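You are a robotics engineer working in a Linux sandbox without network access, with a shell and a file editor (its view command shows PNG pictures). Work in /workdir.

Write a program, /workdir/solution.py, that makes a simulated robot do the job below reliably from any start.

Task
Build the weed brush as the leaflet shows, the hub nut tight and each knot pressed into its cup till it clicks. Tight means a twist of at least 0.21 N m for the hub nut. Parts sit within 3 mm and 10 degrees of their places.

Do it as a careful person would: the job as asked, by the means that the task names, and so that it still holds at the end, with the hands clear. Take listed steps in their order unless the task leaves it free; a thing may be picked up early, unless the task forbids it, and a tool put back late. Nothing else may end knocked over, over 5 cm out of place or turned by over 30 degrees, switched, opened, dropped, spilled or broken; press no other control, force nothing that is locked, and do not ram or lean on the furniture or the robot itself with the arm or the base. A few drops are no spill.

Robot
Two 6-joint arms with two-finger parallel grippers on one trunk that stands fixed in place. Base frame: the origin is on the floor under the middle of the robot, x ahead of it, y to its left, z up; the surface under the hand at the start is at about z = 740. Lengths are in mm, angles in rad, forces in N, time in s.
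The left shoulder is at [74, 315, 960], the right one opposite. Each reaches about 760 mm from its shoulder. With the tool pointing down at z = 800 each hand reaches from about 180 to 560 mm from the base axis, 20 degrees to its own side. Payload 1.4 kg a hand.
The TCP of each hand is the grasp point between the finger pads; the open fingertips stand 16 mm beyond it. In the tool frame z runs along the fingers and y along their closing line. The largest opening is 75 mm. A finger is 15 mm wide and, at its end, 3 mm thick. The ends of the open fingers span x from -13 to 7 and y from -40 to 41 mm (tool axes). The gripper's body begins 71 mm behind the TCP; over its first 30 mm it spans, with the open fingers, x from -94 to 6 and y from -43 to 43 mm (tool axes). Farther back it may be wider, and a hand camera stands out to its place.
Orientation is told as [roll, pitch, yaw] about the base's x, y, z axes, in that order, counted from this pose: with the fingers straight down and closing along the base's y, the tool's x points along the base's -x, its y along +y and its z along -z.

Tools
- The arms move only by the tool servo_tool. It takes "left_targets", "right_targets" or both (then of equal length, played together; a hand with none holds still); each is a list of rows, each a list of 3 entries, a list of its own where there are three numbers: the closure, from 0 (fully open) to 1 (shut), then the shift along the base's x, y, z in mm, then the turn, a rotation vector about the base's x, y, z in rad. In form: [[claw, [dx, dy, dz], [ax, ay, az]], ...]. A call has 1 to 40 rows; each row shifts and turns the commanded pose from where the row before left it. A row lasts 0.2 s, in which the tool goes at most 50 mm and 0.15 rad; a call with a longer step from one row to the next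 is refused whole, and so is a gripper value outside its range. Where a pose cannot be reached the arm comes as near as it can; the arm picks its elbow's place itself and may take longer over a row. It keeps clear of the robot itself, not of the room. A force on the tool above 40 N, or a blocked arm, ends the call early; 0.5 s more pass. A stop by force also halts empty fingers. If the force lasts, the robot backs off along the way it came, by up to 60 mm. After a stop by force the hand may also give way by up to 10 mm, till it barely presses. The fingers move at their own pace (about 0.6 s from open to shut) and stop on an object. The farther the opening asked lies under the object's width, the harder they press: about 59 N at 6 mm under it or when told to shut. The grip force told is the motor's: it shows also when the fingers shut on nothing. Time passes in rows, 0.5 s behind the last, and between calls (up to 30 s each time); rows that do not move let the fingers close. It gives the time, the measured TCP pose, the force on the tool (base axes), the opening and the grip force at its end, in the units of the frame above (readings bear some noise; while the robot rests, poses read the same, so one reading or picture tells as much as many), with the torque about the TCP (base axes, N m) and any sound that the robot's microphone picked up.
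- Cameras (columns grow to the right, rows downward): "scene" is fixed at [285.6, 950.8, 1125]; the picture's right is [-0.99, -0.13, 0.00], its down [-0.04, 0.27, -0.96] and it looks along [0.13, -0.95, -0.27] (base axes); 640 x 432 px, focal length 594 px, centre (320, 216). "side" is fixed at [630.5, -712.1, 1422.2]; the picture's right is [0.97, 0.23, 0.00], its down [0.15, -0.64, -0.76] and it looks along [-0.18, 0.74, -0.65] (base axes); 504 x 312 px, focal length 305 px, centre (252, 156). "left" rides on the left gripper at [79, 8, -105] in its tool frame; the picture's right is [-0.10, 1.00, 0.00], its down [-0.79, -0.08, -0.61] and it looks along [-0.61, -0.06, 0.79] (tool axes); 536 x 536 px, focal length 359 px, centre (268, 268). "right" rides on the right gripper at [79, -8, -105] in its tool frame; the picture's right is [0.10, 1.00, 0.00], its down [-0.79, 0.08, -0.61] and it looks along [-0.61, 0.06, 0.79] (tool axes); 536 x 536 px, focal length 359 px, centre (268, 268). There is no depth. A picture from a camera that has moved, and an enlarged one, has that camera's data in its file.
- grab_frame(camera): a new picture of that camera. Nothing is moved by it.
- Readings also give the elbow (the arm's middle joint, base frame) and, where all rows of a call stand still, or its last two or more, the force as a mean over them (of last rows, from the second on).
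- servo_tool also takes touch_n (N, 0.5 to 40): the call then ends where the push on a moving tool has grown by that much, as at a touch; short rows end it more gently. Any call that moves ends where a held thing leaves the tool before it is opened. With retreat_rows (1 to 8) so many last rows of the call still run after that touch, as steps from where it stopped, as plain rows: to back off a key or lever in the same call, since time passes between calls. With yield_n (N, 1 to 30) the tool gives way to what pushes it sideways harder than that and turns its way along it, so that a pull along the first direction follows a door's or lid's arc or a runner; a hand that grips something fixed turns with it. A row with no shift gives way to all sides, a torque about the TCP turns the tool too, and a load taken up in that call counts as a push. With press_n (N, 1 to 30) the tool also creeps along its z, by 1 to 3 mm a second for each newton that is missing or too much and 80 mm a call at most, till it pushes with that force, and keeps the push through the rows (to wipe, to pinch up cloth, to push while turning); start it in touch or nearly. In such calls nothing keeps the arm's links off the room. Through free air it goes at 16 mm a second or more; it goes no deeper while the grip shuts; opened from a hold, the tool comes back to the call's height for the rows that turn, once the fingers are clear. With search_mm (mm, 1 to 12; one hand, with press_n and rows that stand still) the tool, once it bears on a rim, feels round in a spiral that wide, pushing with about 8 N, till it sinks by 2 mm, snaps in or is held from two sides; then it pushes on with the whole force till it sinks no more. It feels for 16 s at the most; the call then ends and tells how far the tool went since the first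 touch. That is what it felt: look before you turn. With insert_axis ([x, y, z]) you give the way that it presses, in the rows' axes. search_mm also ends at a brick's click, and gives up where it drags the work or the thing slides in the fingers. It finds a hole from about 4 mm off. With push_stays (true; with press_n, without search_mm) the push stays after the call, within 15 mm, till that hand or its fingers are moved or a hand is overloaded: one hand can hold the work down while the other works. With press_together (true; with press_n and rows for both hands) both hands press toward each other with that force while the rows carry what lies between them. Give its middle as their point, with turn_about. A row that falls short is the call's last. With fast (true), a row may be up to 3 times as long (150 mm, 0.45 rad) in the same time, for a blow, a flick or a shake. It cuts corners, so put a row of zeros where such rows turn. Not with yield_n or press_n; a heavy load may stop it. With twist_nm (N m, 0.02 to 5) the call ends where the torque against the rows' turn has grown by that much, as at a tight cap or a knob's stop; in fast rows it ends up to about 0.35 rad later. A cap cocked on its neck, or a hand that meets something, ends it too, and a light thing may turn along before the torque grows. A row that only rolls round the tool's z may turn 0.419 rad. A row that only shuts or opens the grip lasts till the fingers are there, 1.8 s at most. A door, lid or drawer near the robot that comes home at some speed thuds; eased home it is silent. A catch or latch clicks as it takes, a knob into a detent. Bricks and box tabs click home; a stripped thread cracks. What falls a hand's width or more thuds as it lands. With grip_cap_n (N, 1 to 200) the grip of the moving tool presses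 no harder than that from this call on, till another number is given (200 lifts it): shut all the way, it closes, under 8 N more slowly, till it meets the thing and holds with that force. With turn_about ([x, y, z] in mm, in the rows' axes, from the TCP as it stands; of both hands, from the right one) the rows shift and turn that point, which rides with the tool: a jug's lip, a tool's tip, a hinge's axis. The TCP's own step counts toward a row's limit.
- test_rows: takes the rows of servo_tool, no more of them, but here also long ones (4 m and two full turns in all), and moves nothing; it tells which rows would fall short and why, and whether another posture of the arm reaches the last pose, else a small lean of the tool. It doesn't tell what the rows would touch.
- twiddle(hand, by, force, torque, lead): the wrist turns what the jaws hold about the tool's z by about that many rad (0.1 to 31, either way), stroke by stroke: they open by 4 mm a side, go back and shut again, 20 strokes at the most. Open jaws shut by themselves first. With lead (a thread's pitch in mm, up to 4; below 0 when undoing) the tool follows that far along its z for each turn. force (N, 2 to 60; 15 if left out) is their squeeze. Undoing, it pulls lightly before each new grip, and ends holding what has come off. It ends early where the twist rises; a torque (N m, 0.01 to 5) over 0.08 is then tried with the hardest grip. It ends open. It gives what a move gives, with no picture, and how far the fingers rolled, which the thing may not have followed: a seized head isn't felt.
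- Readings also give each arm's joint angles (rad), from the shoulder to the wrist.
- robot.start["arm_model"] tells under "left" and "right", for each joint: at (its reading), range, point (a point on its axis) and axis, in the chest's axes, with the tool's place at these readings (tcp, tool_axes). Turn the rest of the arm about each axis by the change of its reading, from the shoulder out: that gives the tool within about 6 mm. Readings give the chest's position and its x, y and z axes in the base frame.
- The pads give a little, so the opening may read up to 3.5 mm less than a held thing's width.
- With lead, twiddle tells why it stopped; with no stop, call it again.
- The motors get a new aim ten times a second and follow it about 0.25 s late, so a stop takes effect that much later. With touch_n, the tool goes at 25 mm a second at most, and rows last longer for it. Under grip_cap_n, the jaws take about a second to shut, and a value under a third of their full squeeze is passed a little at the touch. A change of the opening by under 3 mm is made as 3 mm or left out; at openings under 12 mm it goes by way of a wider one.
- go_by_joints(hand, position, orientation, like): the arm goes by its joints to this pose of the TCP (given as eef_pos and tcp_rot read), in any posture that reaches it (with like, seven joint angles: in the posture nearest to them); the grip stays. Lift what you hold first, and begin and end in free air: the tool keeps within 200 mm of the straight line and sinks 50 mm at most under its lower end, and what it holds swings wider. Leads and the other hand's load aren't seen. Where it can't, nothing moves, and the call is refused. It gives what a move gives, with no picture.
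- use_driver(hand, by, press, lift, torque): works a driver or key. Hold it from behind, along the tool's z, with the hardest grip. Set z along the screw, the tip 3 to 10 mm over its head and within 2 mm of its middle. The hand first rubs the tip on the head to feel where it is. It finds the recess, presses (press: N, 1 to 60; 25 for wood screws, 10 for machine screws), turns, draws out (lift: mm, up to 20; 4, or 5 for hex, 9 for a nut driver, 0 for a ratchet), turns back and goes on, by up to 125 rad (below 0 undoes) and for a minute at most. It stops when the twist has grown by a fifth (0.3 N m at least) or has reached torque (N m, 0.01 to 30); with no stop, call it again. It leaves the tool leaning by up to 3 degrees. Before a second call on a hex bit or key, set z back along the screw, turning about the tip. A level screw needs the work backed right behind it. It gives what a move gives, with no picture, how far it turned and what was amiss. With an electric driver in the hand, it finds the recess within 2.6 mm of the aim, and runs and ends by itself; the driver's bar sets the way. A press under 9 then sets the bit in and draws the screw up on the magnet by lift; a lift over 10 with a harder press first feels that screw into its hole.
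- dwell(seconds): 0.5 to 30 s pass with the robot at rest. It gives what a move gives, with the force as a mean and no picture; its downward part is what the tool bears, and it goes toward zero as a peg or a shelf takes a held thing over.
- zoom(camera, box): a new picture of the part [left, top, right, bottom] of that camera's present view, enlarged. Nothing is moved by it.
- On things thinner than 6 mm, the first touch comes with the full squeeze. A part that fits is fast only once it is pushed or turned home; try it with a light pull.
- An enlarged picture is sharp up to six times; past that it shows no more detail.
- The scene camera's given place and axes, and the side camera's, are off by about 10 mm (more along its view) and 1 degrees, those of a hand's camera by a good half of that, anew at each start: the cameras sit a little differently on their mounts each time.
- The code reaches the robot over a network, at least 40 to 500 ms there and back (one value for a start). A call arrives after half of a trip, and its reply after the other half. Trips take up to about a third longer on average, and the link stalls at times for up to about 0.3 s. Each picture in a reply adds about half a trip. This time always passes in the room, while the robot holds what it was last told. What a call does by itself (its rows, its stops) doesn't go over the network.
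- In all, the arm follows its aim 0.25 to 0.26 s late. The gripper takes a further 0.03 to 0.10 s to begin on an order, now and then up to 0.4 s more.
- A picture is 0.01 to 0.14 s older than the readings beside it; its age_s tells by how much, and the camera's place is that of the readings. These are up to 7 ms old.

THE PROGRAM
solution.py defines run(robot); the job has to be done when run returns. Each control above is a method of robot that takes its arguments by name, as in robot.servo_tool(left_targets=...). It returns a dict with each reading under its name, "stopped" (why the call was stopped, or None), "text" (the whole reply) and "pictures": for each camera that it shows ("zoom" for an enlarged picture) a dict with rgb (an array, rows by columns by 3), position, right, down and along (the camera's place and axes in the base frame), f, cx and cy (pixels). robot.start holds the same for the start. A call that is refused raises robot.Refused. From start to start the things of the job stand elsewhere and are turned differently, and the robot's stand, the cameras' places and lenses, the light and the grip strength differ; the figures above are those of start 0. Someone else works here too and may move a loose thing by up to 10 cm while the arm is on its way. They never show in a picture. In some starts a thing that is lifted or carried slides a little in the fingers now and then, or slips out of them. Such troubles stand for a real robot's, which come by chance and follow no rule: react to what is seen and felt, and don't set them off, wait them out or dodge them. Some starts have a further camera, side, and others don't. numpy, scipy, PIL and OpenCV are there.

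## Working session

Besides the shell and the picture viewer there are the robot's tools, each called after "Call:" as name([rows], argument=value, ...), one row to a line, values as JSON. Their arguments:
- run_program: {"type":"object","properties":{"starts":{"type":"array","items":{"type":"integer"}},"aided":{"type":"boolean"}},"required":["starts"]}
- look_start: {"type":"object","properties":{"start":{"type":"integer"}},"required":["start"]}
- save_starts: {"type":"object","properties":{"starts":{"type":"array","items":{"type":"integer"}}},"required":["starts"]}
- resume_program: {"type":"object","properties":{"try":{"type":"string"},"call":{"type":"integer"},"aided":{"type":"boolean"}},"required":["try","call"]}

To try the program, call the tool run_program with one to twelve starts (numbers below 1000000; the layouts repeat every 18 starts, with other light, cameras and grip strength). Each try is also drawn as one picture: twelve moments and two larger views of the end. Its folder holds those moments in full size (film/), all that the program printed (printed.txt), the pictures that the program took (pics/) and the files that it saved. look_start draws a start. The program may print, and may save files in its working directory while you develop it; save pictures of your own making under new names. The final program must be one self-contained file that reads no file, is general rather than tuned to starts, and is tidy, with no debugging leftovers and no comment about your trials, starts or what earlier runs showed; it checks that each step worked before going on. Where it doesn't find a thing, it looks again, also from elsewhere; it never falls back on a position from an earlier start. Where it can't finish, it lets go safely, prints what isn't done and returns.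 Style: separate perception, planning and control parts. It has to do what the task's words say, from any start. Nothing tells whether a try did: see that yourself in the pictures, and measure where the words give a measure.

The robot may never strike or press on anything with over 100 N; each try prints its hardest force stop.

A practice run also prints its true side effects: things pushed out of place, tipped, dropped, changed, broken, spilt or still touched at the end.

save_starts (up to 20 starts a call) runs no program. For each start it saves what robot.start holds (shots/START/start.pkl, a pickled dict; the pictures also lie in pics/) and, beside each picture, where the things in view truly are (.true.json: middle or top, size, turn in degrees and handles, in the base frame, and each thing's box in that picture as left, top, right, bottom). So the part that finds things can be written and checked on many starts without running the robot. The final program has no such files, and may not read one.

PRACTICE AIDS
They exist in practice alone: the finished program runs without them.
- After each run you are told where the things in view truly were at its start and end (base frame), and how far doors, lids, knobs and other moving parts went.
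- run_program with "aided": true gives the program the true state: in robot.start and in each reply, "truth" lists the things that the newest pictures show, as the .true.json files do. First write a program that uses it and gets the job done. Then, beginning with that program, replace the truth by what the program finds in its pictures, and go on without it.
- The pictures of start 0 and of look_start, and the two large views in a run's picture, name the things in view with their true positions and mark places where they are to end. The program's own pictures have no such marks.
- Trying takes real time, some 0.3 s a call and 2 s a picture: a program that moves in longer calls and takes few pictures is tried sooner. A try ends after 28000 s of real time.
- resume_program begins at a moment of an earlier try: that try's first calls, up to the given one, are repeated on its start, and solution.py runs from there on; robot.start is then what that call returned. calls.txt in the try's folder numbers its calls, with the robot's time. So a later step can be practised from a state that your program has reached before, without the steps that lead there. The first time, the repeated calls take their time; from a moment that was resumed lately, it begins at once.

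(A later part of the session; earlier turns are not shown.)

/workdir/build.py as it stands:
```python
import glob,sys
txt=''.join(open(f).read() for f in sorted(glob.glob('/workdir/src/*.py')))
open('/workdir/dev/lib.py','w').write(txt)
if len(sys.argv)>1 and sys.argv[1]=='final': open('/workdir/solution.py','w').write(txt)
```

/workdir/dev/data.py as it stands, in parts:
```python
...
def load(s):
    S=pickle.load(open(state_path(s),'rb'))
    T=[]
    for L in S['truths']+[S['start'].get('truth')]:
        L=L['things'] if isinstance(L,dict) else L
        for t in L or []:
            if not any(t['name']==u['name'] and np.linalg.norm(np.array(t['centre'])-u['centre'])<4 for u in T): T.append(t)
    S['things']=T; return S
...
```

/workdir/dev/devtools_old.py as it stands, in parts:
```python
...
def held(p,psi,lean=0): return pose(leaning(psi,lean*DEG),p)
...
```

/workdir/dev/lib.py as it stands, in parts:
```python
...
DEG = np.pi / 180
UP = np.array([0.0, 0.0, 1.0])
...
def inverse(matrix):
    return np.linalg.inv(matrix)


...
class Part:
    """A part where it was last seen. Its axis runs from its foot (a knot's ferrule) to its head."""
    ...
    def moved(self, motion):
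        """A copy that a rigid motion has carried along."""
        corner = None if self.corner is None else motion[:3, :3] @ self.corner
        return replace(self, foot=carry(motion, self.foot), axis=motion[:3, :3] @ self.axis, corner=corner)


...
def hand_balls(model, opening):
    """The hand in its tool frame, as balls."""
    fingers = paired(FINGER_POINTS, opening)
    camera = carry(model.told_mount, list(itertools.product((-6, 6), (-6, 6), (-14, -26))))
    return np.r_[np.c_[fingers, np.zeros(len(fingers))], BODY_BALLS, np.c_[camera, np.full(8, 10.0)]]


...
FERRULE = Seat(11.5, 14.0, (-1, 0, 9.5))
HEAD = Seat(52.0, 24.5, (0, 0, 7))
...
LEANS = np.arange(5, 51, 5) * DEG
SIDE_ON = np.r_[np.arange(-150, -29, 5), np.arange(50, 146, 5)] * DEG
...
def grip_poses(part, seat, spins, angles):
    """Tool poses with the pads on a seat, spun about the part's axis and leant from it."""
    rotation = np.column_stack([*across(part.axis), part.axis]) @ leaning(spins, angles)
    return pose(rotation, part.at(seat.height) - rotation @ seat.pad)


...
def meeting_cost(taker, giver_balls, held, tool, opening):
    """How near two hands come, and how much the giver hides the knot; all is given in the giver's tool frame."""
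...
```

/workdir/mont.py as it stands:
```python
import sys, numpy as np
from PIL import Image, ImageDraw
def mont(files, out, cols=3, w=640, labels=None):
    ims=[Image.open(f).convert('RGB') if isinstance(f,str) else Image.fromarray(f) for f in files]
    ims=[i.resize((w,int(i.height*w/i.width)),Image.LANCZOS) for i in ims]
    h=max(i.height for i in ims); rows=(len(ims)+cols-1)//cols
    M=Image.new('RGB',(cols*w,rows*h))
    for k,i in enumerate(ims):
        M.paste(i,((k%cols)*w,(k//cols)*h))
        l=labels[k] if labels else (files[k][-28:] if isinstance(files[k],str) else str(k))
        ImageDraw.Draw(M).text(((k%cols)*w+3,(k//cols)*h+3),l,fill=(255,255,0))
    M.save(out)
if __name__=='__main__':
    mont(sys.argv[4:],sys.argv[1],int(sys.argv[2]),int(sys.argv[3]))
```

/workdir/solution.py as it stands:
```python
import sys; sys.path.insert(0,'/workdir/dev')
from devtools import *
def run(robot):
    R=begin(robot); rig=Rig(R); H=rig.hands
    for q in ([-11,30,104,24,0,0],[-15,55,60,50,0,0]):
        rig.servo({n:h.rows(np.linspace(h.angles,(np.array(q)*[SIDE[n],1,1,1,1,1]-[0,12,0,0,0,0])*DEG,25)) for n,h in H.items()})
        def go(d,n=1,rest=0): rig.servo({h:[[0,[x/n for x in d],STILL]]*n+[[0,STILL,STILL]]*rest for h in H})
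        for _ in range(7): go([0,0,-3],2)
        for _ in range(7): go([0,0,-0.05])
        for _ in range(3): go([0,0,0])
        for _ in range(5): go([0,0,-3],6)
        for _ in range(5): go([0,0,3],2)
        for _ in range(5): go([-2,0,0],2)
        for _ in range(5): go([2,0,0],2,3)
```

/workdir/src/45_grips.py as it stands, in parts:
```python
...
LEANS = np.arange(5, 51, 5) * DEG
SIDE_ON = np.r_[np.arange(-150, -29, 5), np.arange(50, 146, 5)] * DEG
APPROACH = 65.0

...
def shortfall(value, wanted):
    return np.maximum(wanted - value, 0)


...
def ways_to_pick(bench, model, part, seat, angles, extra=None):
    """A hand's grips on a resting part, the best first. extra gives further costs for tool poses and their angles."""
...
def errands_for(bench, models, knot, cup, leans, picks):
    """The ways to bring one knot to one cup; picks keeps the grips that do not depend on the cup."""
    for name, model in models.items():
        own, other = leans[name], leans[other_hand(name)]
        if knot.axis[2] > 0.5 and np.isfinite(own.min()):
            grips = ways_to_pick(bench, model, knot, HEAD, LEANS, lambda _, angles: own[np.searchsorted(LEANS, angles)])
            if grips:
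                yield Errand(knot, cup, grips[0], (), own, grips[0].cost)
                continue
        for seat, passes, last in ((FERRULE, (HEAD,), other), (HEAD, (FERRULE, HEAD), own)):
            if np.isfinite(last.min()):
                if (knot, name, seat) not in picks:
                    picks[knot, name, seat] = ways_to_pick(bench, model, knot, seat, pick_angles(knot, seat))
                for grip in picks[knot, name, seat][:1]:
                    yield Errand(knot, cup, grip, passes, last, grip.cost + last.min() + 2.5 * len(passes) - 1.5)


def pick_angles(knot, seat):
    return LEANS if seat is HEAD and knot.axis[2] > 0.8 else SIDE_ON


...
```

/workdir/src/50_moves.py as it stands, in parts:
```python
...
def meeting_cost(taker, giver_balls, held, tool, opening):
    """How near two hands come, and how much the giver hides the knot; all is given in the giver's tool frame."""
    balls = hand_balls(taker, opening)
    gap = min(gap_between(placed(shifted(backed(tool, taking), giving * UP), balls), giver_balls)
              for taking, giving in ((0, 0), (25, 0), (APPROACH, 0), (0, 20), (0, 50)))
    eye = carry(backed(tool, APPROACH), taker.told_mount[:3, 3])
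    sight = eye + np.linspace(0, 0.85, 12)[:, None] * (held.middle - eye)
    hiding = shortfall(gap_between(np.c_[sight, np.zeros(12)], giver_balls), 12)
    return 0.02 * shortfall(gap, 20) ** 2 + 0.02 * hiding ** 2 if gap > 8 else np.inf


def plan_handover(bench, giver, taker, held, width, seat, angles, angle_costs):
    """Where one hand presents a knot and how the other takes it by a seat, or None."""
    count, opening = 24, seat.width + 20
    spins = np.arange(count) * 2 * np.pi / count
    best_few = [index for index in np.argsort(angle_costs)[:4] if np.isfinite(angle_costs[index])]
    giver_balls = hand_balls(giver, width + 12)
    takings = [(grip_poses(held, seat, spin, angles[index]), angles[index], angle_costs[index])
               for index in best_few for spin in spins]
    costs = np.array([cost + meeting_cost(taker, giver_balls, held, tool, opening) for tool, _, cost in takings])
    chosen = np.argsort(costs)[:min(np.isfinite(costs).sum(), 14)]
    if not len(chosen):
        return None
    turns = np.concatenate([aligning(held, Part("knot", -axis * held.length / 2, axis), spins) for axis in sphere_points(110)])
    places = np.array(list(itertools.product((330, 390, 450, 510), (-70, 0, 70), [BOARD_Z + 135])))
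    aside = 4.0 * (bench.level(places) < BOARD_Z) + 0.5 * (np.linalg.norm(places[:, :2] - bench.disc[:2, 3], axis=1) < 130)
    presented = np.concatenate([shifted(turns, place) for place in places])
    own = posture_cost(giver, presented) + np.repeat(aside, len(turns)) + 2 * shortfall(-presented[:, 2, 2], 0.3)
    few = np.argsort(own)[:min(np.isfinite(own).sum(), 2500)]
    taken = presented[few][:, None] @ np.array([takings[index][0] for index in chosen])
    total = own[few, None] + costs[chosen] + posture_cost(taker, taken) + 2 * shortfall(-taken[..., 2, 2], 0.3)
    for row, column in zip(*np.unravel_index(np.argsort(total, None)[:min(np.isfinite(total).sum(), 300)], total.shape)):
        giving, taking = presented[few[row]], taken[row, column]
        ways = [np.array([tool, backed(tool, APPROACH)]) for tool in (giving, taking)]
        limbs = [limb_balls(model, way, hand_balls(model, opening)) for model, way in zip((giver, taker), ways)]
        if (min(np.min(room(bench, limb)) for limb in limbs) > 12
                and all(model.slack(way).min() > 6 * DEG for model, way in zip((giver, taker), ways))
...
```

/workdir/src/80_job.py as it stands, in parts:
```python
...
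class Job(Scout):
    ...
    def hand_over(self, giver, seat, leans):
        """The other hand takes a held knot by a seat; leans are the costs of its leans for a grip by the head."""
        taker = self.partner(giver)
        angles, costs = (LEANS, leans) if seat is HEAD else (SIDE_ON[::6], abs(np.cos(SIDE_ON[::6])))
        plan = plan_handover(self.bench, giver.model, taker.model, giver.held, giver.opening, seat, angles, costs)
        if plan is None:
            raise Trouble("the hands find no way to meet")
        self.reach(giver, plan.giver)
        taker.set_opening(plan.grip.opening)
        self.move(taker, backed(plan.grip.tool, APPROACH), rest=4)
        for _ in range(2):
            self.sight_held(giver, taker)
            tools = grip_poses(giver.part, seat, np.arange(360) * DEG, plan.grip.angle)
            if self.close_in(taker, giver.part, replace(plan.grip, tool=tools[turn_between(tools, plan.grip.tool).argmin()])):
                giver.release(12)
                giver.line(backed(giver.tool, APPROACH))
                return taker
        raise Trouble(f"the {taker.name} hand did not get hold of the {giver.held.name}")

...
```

```bash
cd /workdir; python3 build.py; cat > tmp/tab.py <<'E'
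import sys; sys.path.insert(0,'/workdir/dev')
from data import *
models,b=pickle.load(open('tmp/bench18.pkl','rb'))
G,T=models['left'],models['right']
k=Part('knot',np.zeros(3),UP)
spins=np.arange(24)*2*np.pi/24
t=time.process_time()
for seat,seat2,angs,angs2 in ((FERRULE,HEAD,SIDE_ON[::2],LEANS),(HEAD,FERRULE,SIDE_ON[::2],SIDE_ON[::4]),(HEAD,FERRULE,LEANS[::2],SIDE_ON[::4])):
  print('giver',seat.height,'taker angles',np.degrees(angs2))
  for a in angs:
    tool=grip_poses(k,seat,0.0,a); held=k.moved(inverse(tool))
    gb=hand_balls(G,seat.width+12)
    row=[min(meeting_cost(T,gb,held,grip_poses(held,seat2,s,l),seat2.width+20) for s in spins) for l in angs2]
    print(round(a/DEG),held.axis,np.array(row).round(1))
print(time.process_time()-t)
E
./py tmp/tab.py
```

```text
giver 11.5 taker angles [ 5. 10. 15. 20. 25. 30. 35. 40. 45. 50.]
-150 [0.5  0.   0.87] [0. 0. 0. 0. 0. 0. 0. 0. 0. 0.]
-140 [0.64 0.   0.77] [0. 0. 0. 0. 0. 0. 0. 0. 0. 0.]
-130 [0.77 0.   0.64] [0. 0. 0. 0. 0. 0. 0. 0. 0. 0.]
-120 [0.87 0.   0.5 ] [0. 0. 0. 0. 0. 0. 0. 0. 0. 0.]
-110 [0.94 0.   0.34] [0. 0. 0. 0. 0. 0. 0. 0. 0. 0.]
-100 [0.98 0.   0.17] [0. 0. 0. 0. 0. 0. 0. 0. 0. 0.]
-90 [ 1.  0. -0.] [0. 0. 0. 0. 0. 0. 0. 0. 0. 0.]
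-80 [ 0.98  0.   -0.17] [0. 0. 0. 0. 0. 0. 0. 0. 0. 0.]
-70 [ 0.94  0.   -0.34] [0.2 0.3 0.3 0.2 0.  0.  0.  0.  0.  0. ]
-60 [ 0.87  0.   -0.5 ] [1.5 inf inf inf inf 2.2 0.  0.  0.1 0.1]
-50 [ 0.77  0.   -0.64] [inf inf inf inf inf inf inf inf 1.1 0.6]
-40 [ 0.64  0.   -0.77] [inf inf inf inf inf inf inf inf inf inf]
-30 [ 0.5   0.   -0.87] [inf inf inf inf inf inf inf inf inf inf]
55 [-0.82  0.   -0.57] [inf inf inf inf inf inf inf inf inf inf]
65 [-0.91  0.   -0.42] [inf inf inf inf inf inf inf inf inf inf]
75 [-0.97  0.   -0.26] [3.  inf inf inf inf 2.8 2.6 2.4 2.5 2.5]
85 [-1.    0.   -0.09] [0.9 0.9 1.  1.1 1.  1.  0.9 0.8 0.7 0.8]
95 [-1.    0.    0.09] [0.2 0.1 0.1 0.1 0.1 0.1 0.1 0.1 0.1 0.2]
105 [-0.97  0.    0.26] [0. 0. 0. 0. 0. 0. 0. 0. 0. 0.]
115 [-0.91  0.    0.42] [0. 0. 0. 0. 0. 0. 0. 0. 0. 0.]
125 [-0.82  0.    0.57] [0. 0. 0. 0. 0. 0. 0. 0. 0. 0.]
135 [-0.71  0.    0.71] [0. 0. 0. 0. 0. 0. 0. 0. 0. 0.]
145 [-0.57  0.    0.82] [0. 0. 0. 0. 0. 0. 0. 0. 0. 0.]
giver 52.0 taker angles [-150. -130. -110.  -90.  -70.  -50.  -30.   65.   85.  105.  125.  145.]
-150 [0.5  0.   0.87] [inf inf inf inf inf inf inf inf inf inf inf inf]
-140 [0.64 0.   0.77] [inf inf inf inf inf inf inf inf inf inf inf inf]
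-130 [0.77 0.   0.64] [inf inf inf inf inf inf inf inf inf inf inf inf]
-120 [0.87 0.   0.5 ] [inf inf inf inf inf inf inf inf inf inf inf inf]
-110 [0.94 0.   0.34] [inf inf inf inf inf inf inf inf inf inf inf inf]
-100 [0.98 0.   0.17] [1.6 1.5 2.1 2.6 2.2 1.6 inf inf 1.6 1.8 1.6 1.6]
-90 [ 1.  0. -0.] [0.4 0.5 0.7 0.8 0.7 0.6 inf inf 1.  0.4 0.3 0.3]
-80 [ 0.98  0.   -0.17] [0.  0.1 0.2 0.1 0.  0.7 inf inf 1.1 0.  0.  0. ]
-70 [ 0.94  0.   -0.34] [0.  0.  0.  0.  0.  0.7 inf inf 1.  0.  0.  0. ]
-60 [ 0.87  0.   -0.5 ] [0.  0.  0.  0.  0.  0.7 inf inf 0.8 0.  0.  0. ]
-50 [ 0.77  0.   -0.64] [0.  0.  0.  0.  0.  0.6 inf inf 0.8 0.  0.  0. ]
-40 [ 0.64  0.   -0.77] [0.  0.  0.  0.  0.  0.5 inf inf 0.8 0.  0.  0. ]
-30 [ 0.5   0.   -0.87] [0.  0.  0.  0.  0.  1.6 inf inf 1.1 0.  0.  0. ]
55 [-0.82  0.   -0.57] [0.  0.  0.  0.  0.  0.8 inf inf 0.9 0.  0.  0. ]
65 [-0.91  0.   -0.42] [0.  0.  0.  0.  0.  0.9 inf inf 1.  0.  0.  0. ]
75 [-0.97  0.   -0.26] [0.  0.  0.  0.  0.  0.9 inf inf 1.2 0.  0.  0. ]
85 [-1.    0.   -0.09] [0.  0.  0.  0.  0.  0.9 inf inf 1.2 0.  0.  0. ]
95 [-1.    0.    0.09] [0.  0.  0.  0.  0.  0.7 inf inf 1.1 0.  0.  0. ]
105 [-0.97  0.    0.26] [0.  0.  0.  0.  0.  0.5 inf inf 0.8 0.  0.  0. ]
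115 [-0.91  0.    0.42] [0.  0.  0.  0.  0.  0.3 inf inf 0.5 0.  0.  0. ]
125 [-0.82  0.    0.57] [inf 0.  0.1 0.1 0.  0.1 inf inf 0.3 0.  0.  0. ]
135 [-0.71  0.    0.71] [inf 1.6 0.8 0.9 0.8 0.5 inf inf 0.4 0.5 0.4 1.3]
145 [-0.57  0.    0.82] [inf inf 2.3 2.7 inf 2.5 inf inf 2.1 1.9 1.7 inf]
giver 52.0 taker angles [-150. -130. -110.  -90.  -70.  -50.  -30.   65.   85.  105.  125.  145.]
5 [-0.09  0.   -1.  ] [0.  0.  0.  0.  0.2 inf inf inf 0.9 0.  0.  0. ]
15 [-0.26  0.   -0.97] [0.  0.  0.  0.  0.2 inf inf inf 1.1 0.  0.  0. ]
25 [-0.42  0.   -0.91] [0.  0.  0.  0.  0.  inf inf inf 1.1 0.  0.  0. ]
35 [-0.57  0.   -0.82] [0.  0.  0.  0.  0.  inf inf inf 0.9 0.  0.  0. ]
45 [-0.71  0.   -0.71] [0.  0.  0.  0.  0.  0.9 inf inf 0.8 0.  0.  0. ]
15.412354186
```

```bash
cd /workdir; python3 - <<'E'
import re
p='src/45_grips.py'; s=open(p).read()
s=s.replace("""SIDE_ON = np.r_[np.arange(-150, -29, 5), np.arange(50, 146, 5)] * DEG
""","""# The angles of grips on a knot that leave its other end free for the other hand.
SIDE_ON = {FERRULE: np.r_[np.arange(-160, -64, 5), np.arange(85, 161, 5)] * DEG,
           HEAD: np.r_[np.arange(-100, -29, 5), np.arange(50, 131, 5)] * DEG}
""")
s=s.replace("else SIDE_ON\n","else SIDE_ON[seat]\n")
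open(p,'w').write(s)
p='src/50_moves.py'; s=open(p).read()
s=s.replace("""    best_few = [index for index in np.argsort(angle_costs)[:4] if np.isfinite(angle_costs[index])]
""","")
s=s.replace("for index in best_few for spin in spins]","for index in np.flatnonzero(np.isfinite(angle_costs)) for spin in spins]")
open(p,'w').write(s)
p='src/80_job.py'; s=open(p).read()
s=s.replace("""        angles, costs = (LEANS, leans) if seat is HEAD else (SIDE_ON[::6], abs(np.cos(SIDE_ON[::6])))
""","""        angles = LEANS if seat is HEAD else SIDE_ON[seat][::4]
        costs = leans if seat is HEAD else abs(np.cos(angles))
""")
open(p,'w').write(s)
E
python3 build.py; (./py tmp/dry.py 18 19 20 21 22 23 24 25 26 > tmp/d1.txt 2>&1 &); timeout 570 ./py tmp/dry.py 27 28 29 30 31 32 33 34 35 > tmp/d2.txt 2>&1; cat tmp/d1.txt tmp/d2.txt
```

```text
18 sim 872 calls 393 cpu 33 left [] []
19 sim 834 calls 384 cpu 38 left [] []
20 sim 926 calls 420 cpu 43 left [] []
21 sim 884 calls 403 cpu 33 left [] []
22 sim 953 calls 421 cpu 52 left [] []
23 sim 987 calls 440 cpu 46 left [] []
24 sim 925 calls 415 cpu 49 left [] []
25 sim 869 calls 393 cpu 43 left [13] [('black', 'the hands find no way to meet', ['fit_knot'])]
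27 sim 922 calls 411 cpu 45 left [] []
28 sim 914 calls 411 cpu 29 left [] []
29 sim 834 calls 384 cpu 40 left [] []
30 sim 852 calls 391 cpu 43 left [12, 14] [('brown', 'the hands find no way to meet', ['fit_knot']), ('brown', 'the hands find no way to meet', ['fit_knot'])]
31 sim 928 calls 417 cpu 40 left [] []
32 sim 867 calls 393 cpu 42 left [] []
33 sim 936 calls 427 cpu 45 left [] []
34 sim 893 calls 401 cpu 23 left [] []
35 sim 817 calls 374 cpu 39 left [13] [('black', 'the hands find no way to meet', ['fit_knot'])]
```

```bash
cd /workdir; cat tmp/d1.txt | tail -1; STOP=1 ./py tmp/dry.py 30 2>&1 | tail -1; cat > tmp/ho.py <<'E'
import sys; sys.path.insert(0,'/workdir/dev')
from data import *
bench,models,H,LAST=pickle.load(open('tmp/fail.pkl','rb'))
b,giver,taker,held,width,seat,angles,angle_costs=LAST['plan_handover']
print(giver.hand,held.axis,held.foot,width,seat,angle_costs)
count, opening = 24, seat.width + 20
spins = np.arange(count) * 2 * np.pi / count
giver_balls = hand_balls(giver, width + 12)
takings = [(grip_poses(held, seat, spin, angles[index]), angles[index], angle_costs[index],spin)
           for index in np.flatnonzero(np.isfinite(angle_costs)) for spin in spins]
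costs = np.array([cost + meeting_cost(taker, giver_balls, held, tool, opening) for tool, _, cost,_ in takings])
print(costs.reshape(-1,24).round(1))
E
./py tmp/ho.py
```

```text
25 sim 869 calls 393 cpu 43 left [13] [('black', 'the hands find no way to meet', ['fit_knot'])]
lib.Trouble: the hands find no way to meet
left [ 0.34 -0.    0.94] [-4.93  0.   -1.3 ] 12.7 Seat(height=52.0, width=24.5, pad=(0, 0, 7)) [0.18 0.04 0.   0.04 0.16 0.36 0.64 1.   1.44 1.96]
[[0.2 0.2 0.2 0.2 0.2 0.2 0.2 0.2 0.2 0.2 0.2 0.2 0.2 0.2 0.2 0.2 0.2 0.2 0.2 0.2 0.2 0.2 0.2 0.2]
 [0.  0.  0.  0.  0.  0.  0.  0.  0.  0.  0.  0.  0.  0.  0.  0.  0.  0.  0.  0.  0.  0.  0.  0. ]
 [0.  0.  0.  0.  0.  0.  0.  0.  0.  0.  0.  0.  0.  0.  0.  0.  0.  0.  0.  0.  0.  0.  0.  0. ]
 [0.  0.  0.  0.  0.  0.  0.  0.  0.  0.  0.  0.  0.  0.  0.  0.  0.  0.  0.  0.  0.  0.  0.  0. ]
 [0.2 0.2 0.2 0.2 0.2 0.2 0.2 0.2 0.2 0.2 0.2 0.2 0.2 0.2 0.2 0.2 0.2 0.2 0.2 0.2 0.2 0.2 0.2 0.2]
 [0.4 0.4 0.4 0.4 0.4 0.4 0.4 0.4 0.4 0.4 0.4 0.4 0.4 0.4 0.4 0.4 0.4 0.4 0.4 0.4 0.4 0.4 0.4 0.4]
 [0.6 0.6 0.6 0.6 0.6 0.6 0.6 0.6 0.6 0.6 0.6 0.6 0.6 0.6 0.6 0.6 0.6 0.6 0.6 0.6 0.6 0.6 0.6 0.6]
 [1.  1.  1.  1.  1.  1.  1.  1.  1.  1.  1.  1.  1.  1.  1.  1.  1.  1.  1.  1.  1.  1.  1.  1. ]
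 [1.4 1.4 1.4 1.4 1.4 1.4 1.4 1.4 1.4 1.4 1.4 1.4 1.4 1.4 1.4 1.4 1.4 1.4 1.4 1.4 1.4 1.4 1.4 1.4]
 [2.  2.  2.  2.  2.  2.  2.  2.  2.  2.  2.  2.  2.  2.  2.  2.  2.  2.  2.  2.  2.  2.  2.  2. ]]
```

```bash
cd /workdir; python3 - <<'E'
p='src/50_moves.py'; s=open(p).read()
s=s.replace("""    return 0.02 * shortfall(gap, 20) ** 2 + 0.02 * hiding ** 2 if gap > 8 else np.inf
""","""    return 0.02 * shortfall(gap, 20) ** 2 + 0.02 * hiding ** 2 + shortfall(tool[2, 2], 0) if gap > 8 else np.inf
""")
s=s.replace("""    chosen = np.argsort(costs)[:min(np.isfinite(costs).sum(), 14)]
""","""    best_spins = np.argsort(costs.reshape(-1, count), axis=1)[:, [0, 2, 5, 9]]
    chosen = [index for index in (best_spins + np.arange(0, len(costs), count)[:, None]).ravel() if np.isfinite(costs[index])]
""")
s=s.replace("    if not len(chosen):\n","    if not chosen:\n")
s=s.replace("np.isfinite(own).sum(), 2500)","np.isfinite(own).sum(), 2000)")
open(p,'w').write(s)
p='src/45_grips.py'; s=open(p).read()
s=s.replace("""                    picks[knot, name, seat] = ways_to_pick(bench, model, knot, seat, pick_angles(knot, seat))
""","""                    picks[knot, name, seat] = ways_to_pick(bench, model, knot, seat, pick_angles(knot, seat), end_on_cost)
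""")
s=s.replace("""def pick_angles(knot, seat):""","""def end_on_cost(_, angles):
    \"\"\"How awkward it is to pass on a knot that points away from the hand.\"\"\"
    return (shortfall(125 * DEG, abs(angles)) / (18 * DEG)) ** 2


def pick_angles(knot, seat):""")
open(p,'w').write(s)
E
python3 build.py; (./py tmp/dry.py 25 26 21 > tmp/d1.txt 2>&1 &); timeout 570 ./py tmp/dry.py 30 35 23 > tmp/d2.txt 2>&1; sleep 20; cat tmp/d1.txt tmp/d2.txt; ls runs
```

```text
25 sim 931 calls 418 cpu 44 left [] []
26 sim 920 calls 412 cpu 51 left [3] []
21 sim 889 calls 403 cpu 34 left [] []
30 sim 940 calls 425 cpu 46 left [] []
35 sim 860 calls 391 cpu 38 left [] []
23 sim 994 calls 440 cpu 47 left [] []
002_start1
003_start6
004_start0
004_start1
004_start3
005_start0
006_start3
007_start0
007_start1
007_start10
007_start16
007_start2
007_start3
008_start3
009_start1
010_start3
011_start3
012_start3
013_start3
014_start3
015_start3
016_start3
017_start3
018_start3
019_start18
019_start19
019_start20
019_start21
019_start22
019_start23
019_start24
019_start25
019_start26
020_start27
020_start28
020_start29
020_start30
020_start31
020_start32
020_start33
020_start34
020_start35
021_start18
022_start18
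023_start18
023_start21
023_start25
```

```bash
cd /workdir; ls runs/01[5-8]_start3 | head -60; for r in 016 017 018; do echo == $r; tail -n 45 runs/${r}_start3/out.txt 2>/dev/null | cut -c1-230 || tail -n 40 runs/${r}_start3/printed.txt | cut -c1-230; done
```

```text
runs/015_start3:
calls.txt
film
film.png
out.txt
pics
printed.txt
solution.py

runs/016_start3:
calls.txt
film
film.png
out.txt
pics
printed.txt
solution.py

runs/017_start3:
calls.txt
film
film.png
out.txt
pics
printed.txt
solution.py

runs/018_start3:
calls.txt
film
film.png
log.pkl
out.txt
printed.txt
solution.py
== 016
  #44 t=384.0  r[17] p=[506.2, 27.3, 803.1] F=[-0.8, 0.3, 0.5] w=43.8/0.0   
  #45 t=385.2  r[2] p=[505.7, 27.4, 802.6] F=[0.0, 1.2, 0.9] w=28.7/54.9   
  #46 t=389.2  r[17] p=[501.3, 29.2, 801.1] F=[0.1, 0.0, 1.6] w=28.7/54.6 {'twist_nm': 0.15}  
turned {'name': 'hub nut', 'centre': [503.0, 30.0, 786.0], 'yaw': 112.0, 'tilt': 0} [506.19  29.66 791.58] [-0.12, 0.08, 0.02] [0.1, 0.0, 1.6]
  #48 t=390.5  r[2] p=[501.1, 29.2, 798.3] F=[0.2, 0.9, 0.2] w=43.8/0.1   
  #49 t=394.5  r[17] p=[506.2, 25.9, 802.1] F=[-1.4, -0.9, 0.2] w=43.8/0.0   
  #50 t=395.7  r[2] p=[505.5, 26.5, 801.7] F=[1.6, 0.9, 1.6] w=28.7/55.1   
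  #51 t=400.9  r[17] p=[500.8, 28.4, 800.1] F=[-1.5, -0.8, 0.1] w=28.7/55.0 {'twist_nm': 0.15}  
turned {'name': 'hub nut', 'centre': [504.0, 30.0, 785.0], 'yaw': 14.0, 'tilt': 0} [505.64  28.91 790.51] [-0.26, 0.13, 0.02] [-1.5, -0.8, 0.1]
  #53 t=402.2  r[2] p=[501.1, 28.7, 797.8] F=[0.3, -0.7, 0.8] w=43.8/0.1   
  #54 t=406.2  r[17] p=[505.4, 26.4, 801.0] F=[-0.7, -0.4, -0.4] w=43.8/0.0   
  #55 t=407.4  r[2] p=[505.7, 26.9, 801.3] F=[2.0, 0.4, 2.0] w=29.0/55.0   
  #56 t=412.6  r[17] p=[501.1, 28.7, 799.7] F=[-0.8, -1.2, 0.6] w=29.0/54.9 {'twist_nm': 0.15}  
turned {'name': 'hub nut', 'centre': [504.0, 30.0, 785.0], 'yaw': -84.0, 'tilt': 0} [506.    29.12 790.18] [-0.02, -0.03, 0.0] [-0.8, -1.2, 0.6]
  #58 t=414.1  r[2] p=[500.3, 28.5, 797.8] F=[0.8, 0.0, -0.1] w=43.8/0.1   
  #59 t=418.1  r[17] p=[505.3, 27.1, 798.0] F=[0.7, 1.2, -0.5] w=43.8/0.1   
  #60 t=419.2  r[2] p=[505.7, 27.4, 798.3] F=[1.4, 1.6, 0.3] w=28.7/54.9   
  #61 t=423.2  r[17] p=[501.6, 28.4, 796.6] F=[0.1, -0.3, 0.4] w=28.7/55.6 {'twist_nm': 0.15}  
turned {'name': 'hub nut', 'centre': [504.0, 30.0, 785.0], 'yaw': 177.0, 'tilt': 0} [506.56  28.82 787.13] [-0.27, 0.09, 0.08] [0.1, -0.3, 0.4]
  #63 t=424.6  r[2] p=[501.9, 29.3, 798.8] F=[-1.3, -0.8, 0.1] w=43.8/0.1   
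  #64 t=428.6  r[17] p=[504.3, 25.7, 802.0] F=[-0.6, 0.1, -0.7] w=43.8/0.0   
  #65 t=429.8  r[2] p=[505.2, 25.6, 801.6] F=[1.2, 0.7, 1.3] w=28.7/55.3   
  #66 t=433.2  r[17] p=[499.8, 28.7, 800.4] F=[2.1, 1.3, 2.4] w=28.7/55.1 {'twist_nm': 0.15} stopped in row 14 (right hand): the torque grew by the amount asked; the commanded pose is now the measured one ['stopped in row 14 (righ
turned {'name': 'hub nut', 'centre': [503.0, 30.0, 784.0], 'yaw': 87.0, 'tilt': 0} [504.56  29.77 790.89] [0.16, 0.04, -0.03] [2.1, 1.3, 2.4]
time_s: 433.2
left_eef_pos: [281.5, 392.0, 987.7]
left_tcp_rot: [0.007, 0.059, 0.431]
left_wrist_force: [1.4, 0.8, 0.3]
left_moment: [-0.02, -0.02, 0.01]
left_grip_width: 57.7
left_finger_force: 0.0
left_joint angles: [-0.396, 0.099, 0.0, 1.703, 1.4, 1.576, 0.035]
left_elbow: [102.1, 317.8, 1223.2]
right_eef_pos: [499.8, 28.7, 800.4]
right_tcp_rot: [0.007, -0.405, -0.054]
right_wrist_force: [2.1, 1.3, 2.4]
right_moment: [0.16, 0.04, -0.03]
right_grip_width: 28.7
right_finger_force: 55.1
right_joint angles: [0.67, 1.114, 0.0, 0.841, 0.873, 1.829, 0.681]
right_elbow: [260.9, -139.9, 1077.1]
right joints allow a turn about the tool's z of: [1.396, -2.793]
chest position: [0.0, -0.1, 960.1]
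chest axes: [[1.0, 0.0, 0.0], [0.0, 1.0, 0.0], [0.0, 0.0, 1.0]]
stopped in row 14 (right hand): the torque grew by the amount asked; the commanded pose is now the measured one
== 017
start -41.6 [('drive hub', [503.0, 30.0, 766.0], -148.0), ('hub nut', [503.0, 30.0, 784.0], 87.0)] [0.1, 0.02, -0.04] [0.1, 1.0, 1.6]
  #2 t=435.0  r[2] p=[500.1, 28.6, 799.8] F=[0.9, 0.4, 0.4] w=43.8/0.2   
  #3 t=438.8  r[16] p=[503.9, 26.4, 803.8] F=[-1.2, -0.5, -0.4] w=43.8/0.0   
  #4 t=440.0  r[2] p=[505.1, 26.8, 803.7] F=[-2.0, -0.2, 0.5] w=28.4/55.1   
gripped 50.2 [('drive hub', [503.0, 30.0, 766.0], -148.0), ('hub nut', [503.0, 30.0, 784.0], 87.0)] [0.03, -0.23, -0.07] [-2.0, -0.2, 0.5]
  #6 t=442.1  r[7] p=[504.1, 27.3, 803.8] F=[0.0, 0.1, 0.9] w=28.4/55.1 {'turn_about': [0.3146546013456892, 4.260370876525414, -9.041583515972523]}  
turned 45.9 [('drive hub', [503.0, 30.0, 766.0], -148.0), ('hub nut', [503.0, 30.0, 784.0], 83.0)] [0.0, -0.18, 0.12] [0.0, 0.1, 0.9]
  #8 t=444.2  r[7] p=[503.9, 27.3, 803.6] F=[-0.4, -0.8, 1.9] w=28.4/54.6 {'turn_about': [0.6319989908836187, 4.2555051360671845, -9.02725059541541]}  
turned 40.7 [('drive hub', [503.0, 30.0, 766.0], -148.0), ('hub nut', [503.0, 30.0, 784.0], 79.0)] [-0.02, -0.19, 0.3] [-0.4, -0.8, 1.9]
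  #10 t=446.3  r[7] p=[503.4, 27.5, 803.2] F=[0.5, 0.0, 1.1] w=28.4/54.6 {'turn_about': [1.0209490577033862, 4.225272093761252, -9.005816939914833]}  
turned 35.0 [('drive hub', [503.0, 30.0, 766.0], -149.0), ('hub nut', [503.0, 30.0, 784.0], 75.0)] [-0.07, -0.14, 0.39] [0.5, 0.0, 1.1]
  #12 t=448.4  r[7] p=[503.2, 28.7, 803.0] F=[0.7, -0.3, 1.6] w=28.7/54.9 {'turn_about': [1.5180314511828266, 4.138268722560459, -8.976096729263649]}  
turned 28.5 [('drive hub', [504.0, 31.0, 766.0], -154.0), ('hub nut', [504.0, 31.0, 784.0], 70.0)] [0.02, -0.15, 0.34] [0.7, -0.3, 1.6]
  #14 t=450.6  r[7] p=[503.8, 29.2, 802.9] F=[1.1, -0.5, 0.7] w=28.7/55.1 {'turn_about': [2.002996988242742, 3.958242672759294, -8.962160342720825]}  
turned 23.0 [('drive hub', [504.0, 32.0, 766.0], -158.0), ('hub nut', [504.0, 32.0, 784.0], 65.0)] [-0.04, -0.15, 0.37] [1.1, -0.5, 0.7]
  #16 t=452.7  r[7] p=[502.3, 27.6, 802.9] F=[1.1, 0.4, 1.0] w=28.7/55.0 {'turn_about': [2.3920707250827347, 3.843592577147593, -8.916546065999887]}  
turned 16.6 [('drive hub', [503.0, 30.0, 766.0], -164.0), ('hub nut', [503.0, 30.0, 784.0], 60.0)] [-0.09, -0.05, 0.42] [1.1, 0.4, 1.0]
  #18 t=454.8  r[7] p=[501.2, 27.4, 802.6] F=[1.7, -0.5, 0.8] w=28.7/55.6 {'turn_about': [2.7806249199428152, 3.539541744342225, -8.929712721843398]}  
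turned 10.6 [('drive hub', [503.0, 30.0, 766.0], -168.0), ('hub nut', [503.0, 30.0, 784.0], 55.0)] [0.0, 0.02, 0.39] [1.7, -0.5, 0.8]
  #20 t=456.9  r[7] p=[500.5, 27.8, 802.4] F=[1.5, 0.4, 0.3] w=28.7/55.0 {'turn_about': [3.1407488376478163, 3.247312662073911, -8.921359605662598]}  
turned 4.7 [('drive hub', [502.0, 30.0, 766.0], -172.0), ('hub nut', [502.0, 30.0, 784.0], 50.0)] [-0.03, 0.05, 0.37] [1.5, 0.4, 0.3]
  #22 t=459.1  r[7] p=[500.9, 27.9, 802.2] F=[-0.1, -2.0, -0.1] w=29.0/54.7 {'turn_about': [3.4491468962090144, 2.901882901413451, -8.92650330839887]}  
turned -1.5 [('drive hub', [503.0, 30.0, 766.0], -177.0), ('hub nut', [503.0, 30.0, 784.0], 46.0)] [0.01, 0.06, 0.4] [-0.1, -2.0, -0.1]
  #24 t=461.2  r[7] p=[501.1, 28.3, 802.1] F=[0.6, -1.1, -0.6] w=29.0/54.9 {'turn_about': [3.7742738006671095, 2.5717903995002676, -8.896108779608987]}  
turned -7.3 [('drive hub', [503.0, 30.0, 766.0], -178.0), ('hub nut', [503.0, 30.0, 784.0], 44.0)] [-0.06, -0.02, 0.41] [0.6, -1.1, -0.6]
  #26 t=463.3  r[7] p=[501.4, 28.8, 801.9] F=[0.3, -0.3, 0.4] w=28.7/54.8 {'turn_about': [4.0218208204182995, 2.1771047540388997, -8.892984435969236]}  
turned -14.4 [('drive hub', [503.0, 30.0, 766.0], -178.0), ('hub nut', [503.0, 30.0, 784.0], 43.0)] [-0.08, -0.01, 0.26] [0.3, -0.3, 0.4]
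  #28 t=465.4  r[7] p=[501.1, 28.7, 801.8] F=[-0.2, -0.8, 1.3] w=28.4/55.2 {'turn_about': [4.2856389639523265, 1.720797026821626, -8.86973259253826]}  
turned -20.0 [('drive hub', [503.0, 30.0, 766.0], -178.0), ('hub nut', [503.0, 30.0, 784.0], 43.0)] [0.0, -0.03, 0.3] [-0.2, -0.8, 1.3]
== 018
  #118 t=289.4 dwell {'seconds': 1.0}  
  #119 t=291.0  l[5] p=[548.0, 323.5, 878.8] F=[-1.9, -0.6, 0.3] w=75.1/0.0 r[5] p=[546.7, -325.1, 878.9] F=[1.0, -0.1, 0.2] w=75.1/0.0   
  #120 t=292.6 dwell {'seconds': 1.0}  
  #121 t=293.6  l[2] p=[547.9, 322.7, 874.0] F=[-0.2, -0.2, 0.7] w=75.1/0.0 r[2] p=[546.7, -324.3, 872.8] F=[-0.2, -0.6, 0.4] w=75.1/0.0   
  #122 t=295.2 dwell {'seconds': 1.0}  
  #123 t=296.4  l[3] p=[548.5, 323.1, 871.5] F=[-1.6, -0.4, 0.0] w=75.1/0.0 r[3] p=[548.8, -324.6, 872.3] F=[-0.9, 1.6, 0.1] w=75.1/0.1   
  #124 t=298.0 dwell {'seconds': 1.0}  
  #125 t=299.0  l[2] p=[550.1, 325.1, 872.1] F=[-1.0, 0.5, 0.6] w=75.1/0.0 r[2] p=[550.3, -322.4, 872.9] F=[2.5, 0.1, 0.3] w=75.1/0.0   
  #126 t=300.6 dwell {'seconds': 1.0}  
  #127 t=301.6  l[2] p=[551.2, 325.4, 870.3] F=[0.5, -0.1, -0.1] w=75.1/0.1 r[2] p=[550.4, -322.3, 869.7] F=[-3.2, -0.5, -0.6] w=75.1/0.1   
  #128 t=303.1 dwell {'seconds': 1.0}  
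  #129 t=304.1  l[2] p=[547.8, 324.0, 864.8] F=[-0.4, 0.8, 1.7] w=75.1/0.0 r[2] p=[547.7, -323.5, 866.1] F=[1.6, -0.4, 0.6] w=75.1/0.1   
  #130 t=305.7 dwell {'seconds': 1.0}  
  #131 t=307.7  l[6] p=[421.1, 332.9, 929.3] F=[3.0, -0.2, 1.1] w=75.1/0.1 r[6] p=[419.0, -333.6, 926.9] F=[-1.4, 0.9, -0.9] w=75.1/0.1   
  #132 t=309.3 dwell {'seconds': 1.0}  
  #133 t=310.7  l[4] p=[421.2, 333.4, 897.6] F=[0.5, -0.6, 0.0] w=75.1/0.0 r[4] p=[421.0, -333.6, 897.6] F=[-0.1, 0.0, 1.1] w=75.1/0.0   
  #134 t=312.3 dwell {'seconds': 1.0}  
  #135 t=313.9  l[5] p=[420.7, 332.7, 878.4] F=[0.0, 0.0, 0.1] w=75.1/0.0 r[5] p=[420.0, -334.5, 877.2] F=[0.0, 0.4, 0.7] w=75.1/0.1   
  #136 t=315.4 dwell {'seconds': 1.0}  
  #137 t=316.4  l[2] p=[421.1, 333.0, 873.3] F=[-0.2, 0.6, -0.1] w=75.1/0.0 r[2] p=[420.3, -333.8, 871.8] F=[-0.1, -0.3, 0.5] w=75.1/0.0   
  #138 t=318.0 dwell {'seconds': 1.0}  
  #139 t=319.0  l[2] p=[422.3, 332.5, 870.7] F=[-0.4, 0.5, 0.4] w=75.1/0.1 r[2] p=[421.7, -334.3, 870.3] F=[0.0, -0.3, 0.4] w=75.1/0.0   
  #140 t=320.6 dwell {'seconds': 1.0}  
  #141 t=321.6  l[2] p=[422.8, 334.8, 871.6] F=[-0.9, -0.1, -0.9] w=75.1/0.0 r[2] p=[422.8, -331.0, 869.8] F=[-2.3, 0.2, 1.2] w=75.1/0.1   
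  #142 t=323.2 dwell {'seconds': 1.0}  
  #143 t=324.2  l[2] p=[423.7, 335.0, 868.7] F=[0.2, 0.1, 0.3] w=75.1/0.1 r[2] p=[422.8, -332.1, 867.4] F=[-2.2, -0.1, 0.0] w=75.1/0.2   
  #144 t=325.7 dwell {'seconds': 1.0}  
  #145 t=326.7  l[2] p=[420.7, 333.3, 866.2] F=[0.5, 0.3, 0.0] w=75.1/0.1 r[2] p=[420.8, -332.7, 866.2] F=[0.4, 0.0, -0.1] w=75.1/0.0   
  #146 t=328.3 dwell {'seconds': 1.0}  
  #147 t=329.9  l[5] p=[492.1, 384.1, 930.8] F=[-2.9, -0.7, -0.4] w=75.1/0.1 r[5] p=[493.9, -385.3, 929.8] F=[0.1, -0.2, -0.6] w=75.1/0.1   
  #148 t=331.5 dwell {'seconds': 1.0}  
  #149 t=332.9  l[4] p=[493.9, 384.9, 897.3] F=[-0.8, -0.6, 1.5] w=75.1/0.1 r[4] p=[493.7, -384.0, 899.4] F=[1.1, 0.3, 1.6] w=75.1/0.1   
  #150 t=334.5 dwell {'seconds': 1.0}  
  #151 t=336.1  l[5] p=[495.3, 385.1, 878.5] F=[-0.7, 0.2, 0.7] w=75.1/0.0 r[5] p=[493.7, -385.6, 878.8] F=[0.3, 0.6, 0.4] w=75.1/0.1   
  #152 t=337.6 dwell {'seconds': 1.0}  
  #153 t=338.6  l[2] p=[494.9, 384.8, 873.0] F=[-1.3, -0.6, -0.3] w=75.1/0.0 r[2] p=[494.7, -386.3, 872.1] F=[0.8, -0.4, -0.6] w=75.1/0.0   
  #154 t=340.2 dwell {'seconds': 1.0}  
  #155 t=341.4  l[3] p=[495.8, 384.8, 871.0] F=[-1.1, -0.2, -0.7] w=75.1/0.1 r[3] p=[494.9, -385.3, 871.3] F=[-1.6, 0.1, -0.5] w=75.1/0.0   
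  #156 t=343.0 dwell {'seconds': 1.0}  
  #157 t=344.0  l[2] p=[497.5, 387.7, 871.3] F=[-0.9, 0.2, -0.3] w=75.1/0.0 r[2] p=[495.8, -383.3, 871.7] F=[0.2, -0.4, 0.7] w=75.1/0.1   
  #158 t=345.6 dwell {'seconds': 1.0}  
  #159 t=346.6  l[2] p=[498.2, 387.4, 869.8] F=[0.5, -0.1, 1.0] w=75.1/0.0 r[2] p=[495.8, -384.0, 869.1] F=[0.4, 0.2, 1.3] w=75.1/0.2   
  #160 t=348.1 dwell {'seconds': 1.0}  
  #161 t=349.1  l[2] p=[493.6, 384.9, 863.6] F=[0.6, 1.1, -1.0] w=75.1/0.1 r[2] p=[495.3, -383.9, 868.6] F=[1.4, 1.0, 0.0] w=75.1/0.0   
  #162 t=350.8 dwell {'seconds': 1.0}  
```

```bash
cd /workdir; cat runs/022_start18/out.txt | cut -c1-250 | head -80
```

```text
PICK left hub [348.86 199.88 756.5 ] [0. 0. 1.] seat 8.5 angle 10 open 56.0 cost 2.4
    #78 t=162.4  l[13] p=[343.3, 241.0, 848.2] F=[0.4, -0.4, -0.1] Mz=-0.02 w=66.0   
    #79 zoom left
    #80 t=165.2  l[9] p=[334.2, 201.9, 831.4] F=[1.3, 0.6, -0.4] Mz=0.0 w=66.0   
    #81 zoom left
  seen hub [349.6  198.89 756.5 ] ax=[0. 0. 1.] tilt=0.0 corner=14.0 | ERR [ 0.8 -1.1  0.1] tilt=0 yaw=-76.0 drive hub q 0.86 open 56.0 cost 0.0
    #82 t=167.3  l[4] p=[342.1, 198.9, 794.9] F=[0.3, -0.6, 0.4] Mz=0.02 w=56.1   
    #83 t=168.5  l[3] p=[342.4, 199.3, 787.7] F=[-0.4, -0.5, 0.5] Mz=0.02 w=56.1   
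    #84 t=170.0  l[4] p=[346.6, 197.1, 767.6] F=[0.7, 0.4, -0.1] Mz=-0.04 w=56.1   
  off [-0.23  0.08 -1.  ]
    #85 t=171.3  l[2] p=[346.9, 197.2, 767.6] F=[0.6, -0.7, 1.4] Mz=-0.01 w=42.6   
  take True 42.6 part in tool [-0.16 -0.21  9.01] [-0.17  0.   -0.98]
    #86 t=172.6  l[3] p=[348.9, 197.1, 784.5] F=[0.3, 0.2, 0.0] Mz=0.04 w=42.6   
ENTER left [506.21  30.49 758.5 ] lean 10
    #87 t=176.7  l[17] p=[502.9, 25.1, 824.9] F=[0.1, -0.8, -1.3] Mz=0.0 w=42.6   
    #88 zoom left
  inhand q 0.97 dfoot [ 1.96 -1.04 -1.03] dtop [ 1.37 -0.98 -1.05] hub [507.79  28.95 810.66] ax=[-0.04  0.01  1.  ] tilt=2.5 corner=59.5 | ERR [ 2.  -2.1 -0.7] tilt=0 yaw=-90.0 drive hub
  disc (array([-0.2 , -1.26,  0.42]), array([ 0.04, -0.18, -0.06]))
    #89 t=180.7  l[14] p=[500.0, 22.1, 826.2] F=[1.0, -1.0, -1.2] Mz=0.01 w=42.6   
    #90 zoom left
  inhand q 0.95 dfoot [ 0.42 -0.25  0.21] dtop [0.23 0.14 0.2 ] hub [504.42  29.22 812.52] ax=[-0.03  0.02  1.  ] tilt=1.9 corner=0.3 | ERR [2.6 1.2 0.1] tilt=2 yaw=-30.0 drive hub
  disc (array([1.11, 0.46, 0.83]), array([ 0.05, -0.14,  0.13]))
    #91 t=182.7  l[4] p=[504.0, 22.7, 822.1] F=[2.5, -1.4, -0.8] Mz=-0.04 w=42.6   
    #92 t=184.1  l[3] p=[499.3, 24.3, 805.2] F=[-4.1, 2.6, -1.0] Mz=-0.01 w=42.6   
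    #93 t=186.4  l[8] p=[500.2, 24.7, 792.7] F=[1.9, -0.3, 2.9] Mz=0.0 w=42.6 {'press_n': 3}  
  height 12.3 foot off [-2.51  1.46] axis [-0.02 -0.01  1.  ]
    #94 t=191.0  l[5] p=[503.1, 22.2, 780.8] F=[0.8, -0.2, -0.4] Mz=-0.01 w=42.6 {'search_mm': 5, 'press_n': 8} stopped in row 5 (left hand): it sank and bears again, or is held from two sides; the commanded pose is now the measured one ['the left to
  height 0.3 foot off [ 0.64 -0.87] axis [-0.03 -0.01  1.  ]
    #95 t=193.2  l[8] p=[503.1, 22.2, 779.3] F=[-1.9, 1.6, 3.4] Mz=0.06 w=42.6 {'press_n': 6}  
    #96 t=195.5  l[8] p=[502.7, 21.4, 779.2] F=[-4.0, 3.0, 3.8] Mz=-0.04 w=42.6 {'press_n': 1}  
    #97 t=196.8  l[2] p=[504.2, 21.2, 778.5] F=[-1.1, 0.4, 1.9] Mz=0.01 w=53.7   
    #98 t=198.1  l[3] p=[499.4, 20.3, 801.0] F=[3.0, -1.8, 0.8] Mz=-0.02 w=53.7   
SAVED job_98 t=198.1 cpu=22
PICK left white knot [471.18 224.32 779.5 ] [0. 0. 1.] seat 52.0 angle 20 open 36.5 cost 0.0
    #99 t=203.2  l[14] p=[447.8, 228.8, 868.8] F=[0.4, 0.0, 0.0] Mz=-0.01 w=46.8   
    #100 zoom left
  seen white knot [472.53 224.43 779.5 ] ax=[0. 0. 1.] tilt=0.0 | ERR [1.7 0.4 0.1] tilt=0 yaw=92.0 white knot q 0.58 open 36.5 cost 0.0
    #101 t=205.3  l[4] p=[458.2, 227.0, 835.3] F=[-1.1, 0.0, 0.8] Mz=0.02 w=36.6   
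    #102 t=206.6  l[3] p=[464.9, 223.8, 827.3] F=[-1.7, -0.6, 1.5] Mz=-0.01 w=36.6   
    #103 t=208.3  l[4] p=[472.7, 222.7, 811.4] F=[1.5, -0.8, 0.4] Mz=0.03 w=36.6   
  off [ 3.04 -0.36  1.81]
    #104 t=209.3  l[2] p=[472.8, 222.8, 811.3] F=[0.3, 0.3, 0.3] Mz=-0.01 w=36.6   
    #105 t=211.0  l[5] p=[445.1, 229.8, 871.3] F=[0.7, 0.2, -0.4] Mz=-0.01 w=36.6   
Traceback (most recent call last):
  File "solution.py", line 7, in run
    step(); save_job(job)
    ~~~~^^
  File "solution.py", line 6, in <lambda>
    for step in (job.fit_hub,)+(lambda:job.fit_knot('white'),)*6:
                                       ~~~~~~~~~~~~^^^^^^^^^
  File "/workdir/dev/lib.py", line 2302, in fit_knot
    hand = self.pick(errand.knot, errand.grip)
  File "/workdir/dev/lib.py", line 2198, in pick
    raise Trouble(f"the {hand.name} hand did not get hold of the {part.name}")
lib.Trouble: the left hand did not get hold of the white knot
```

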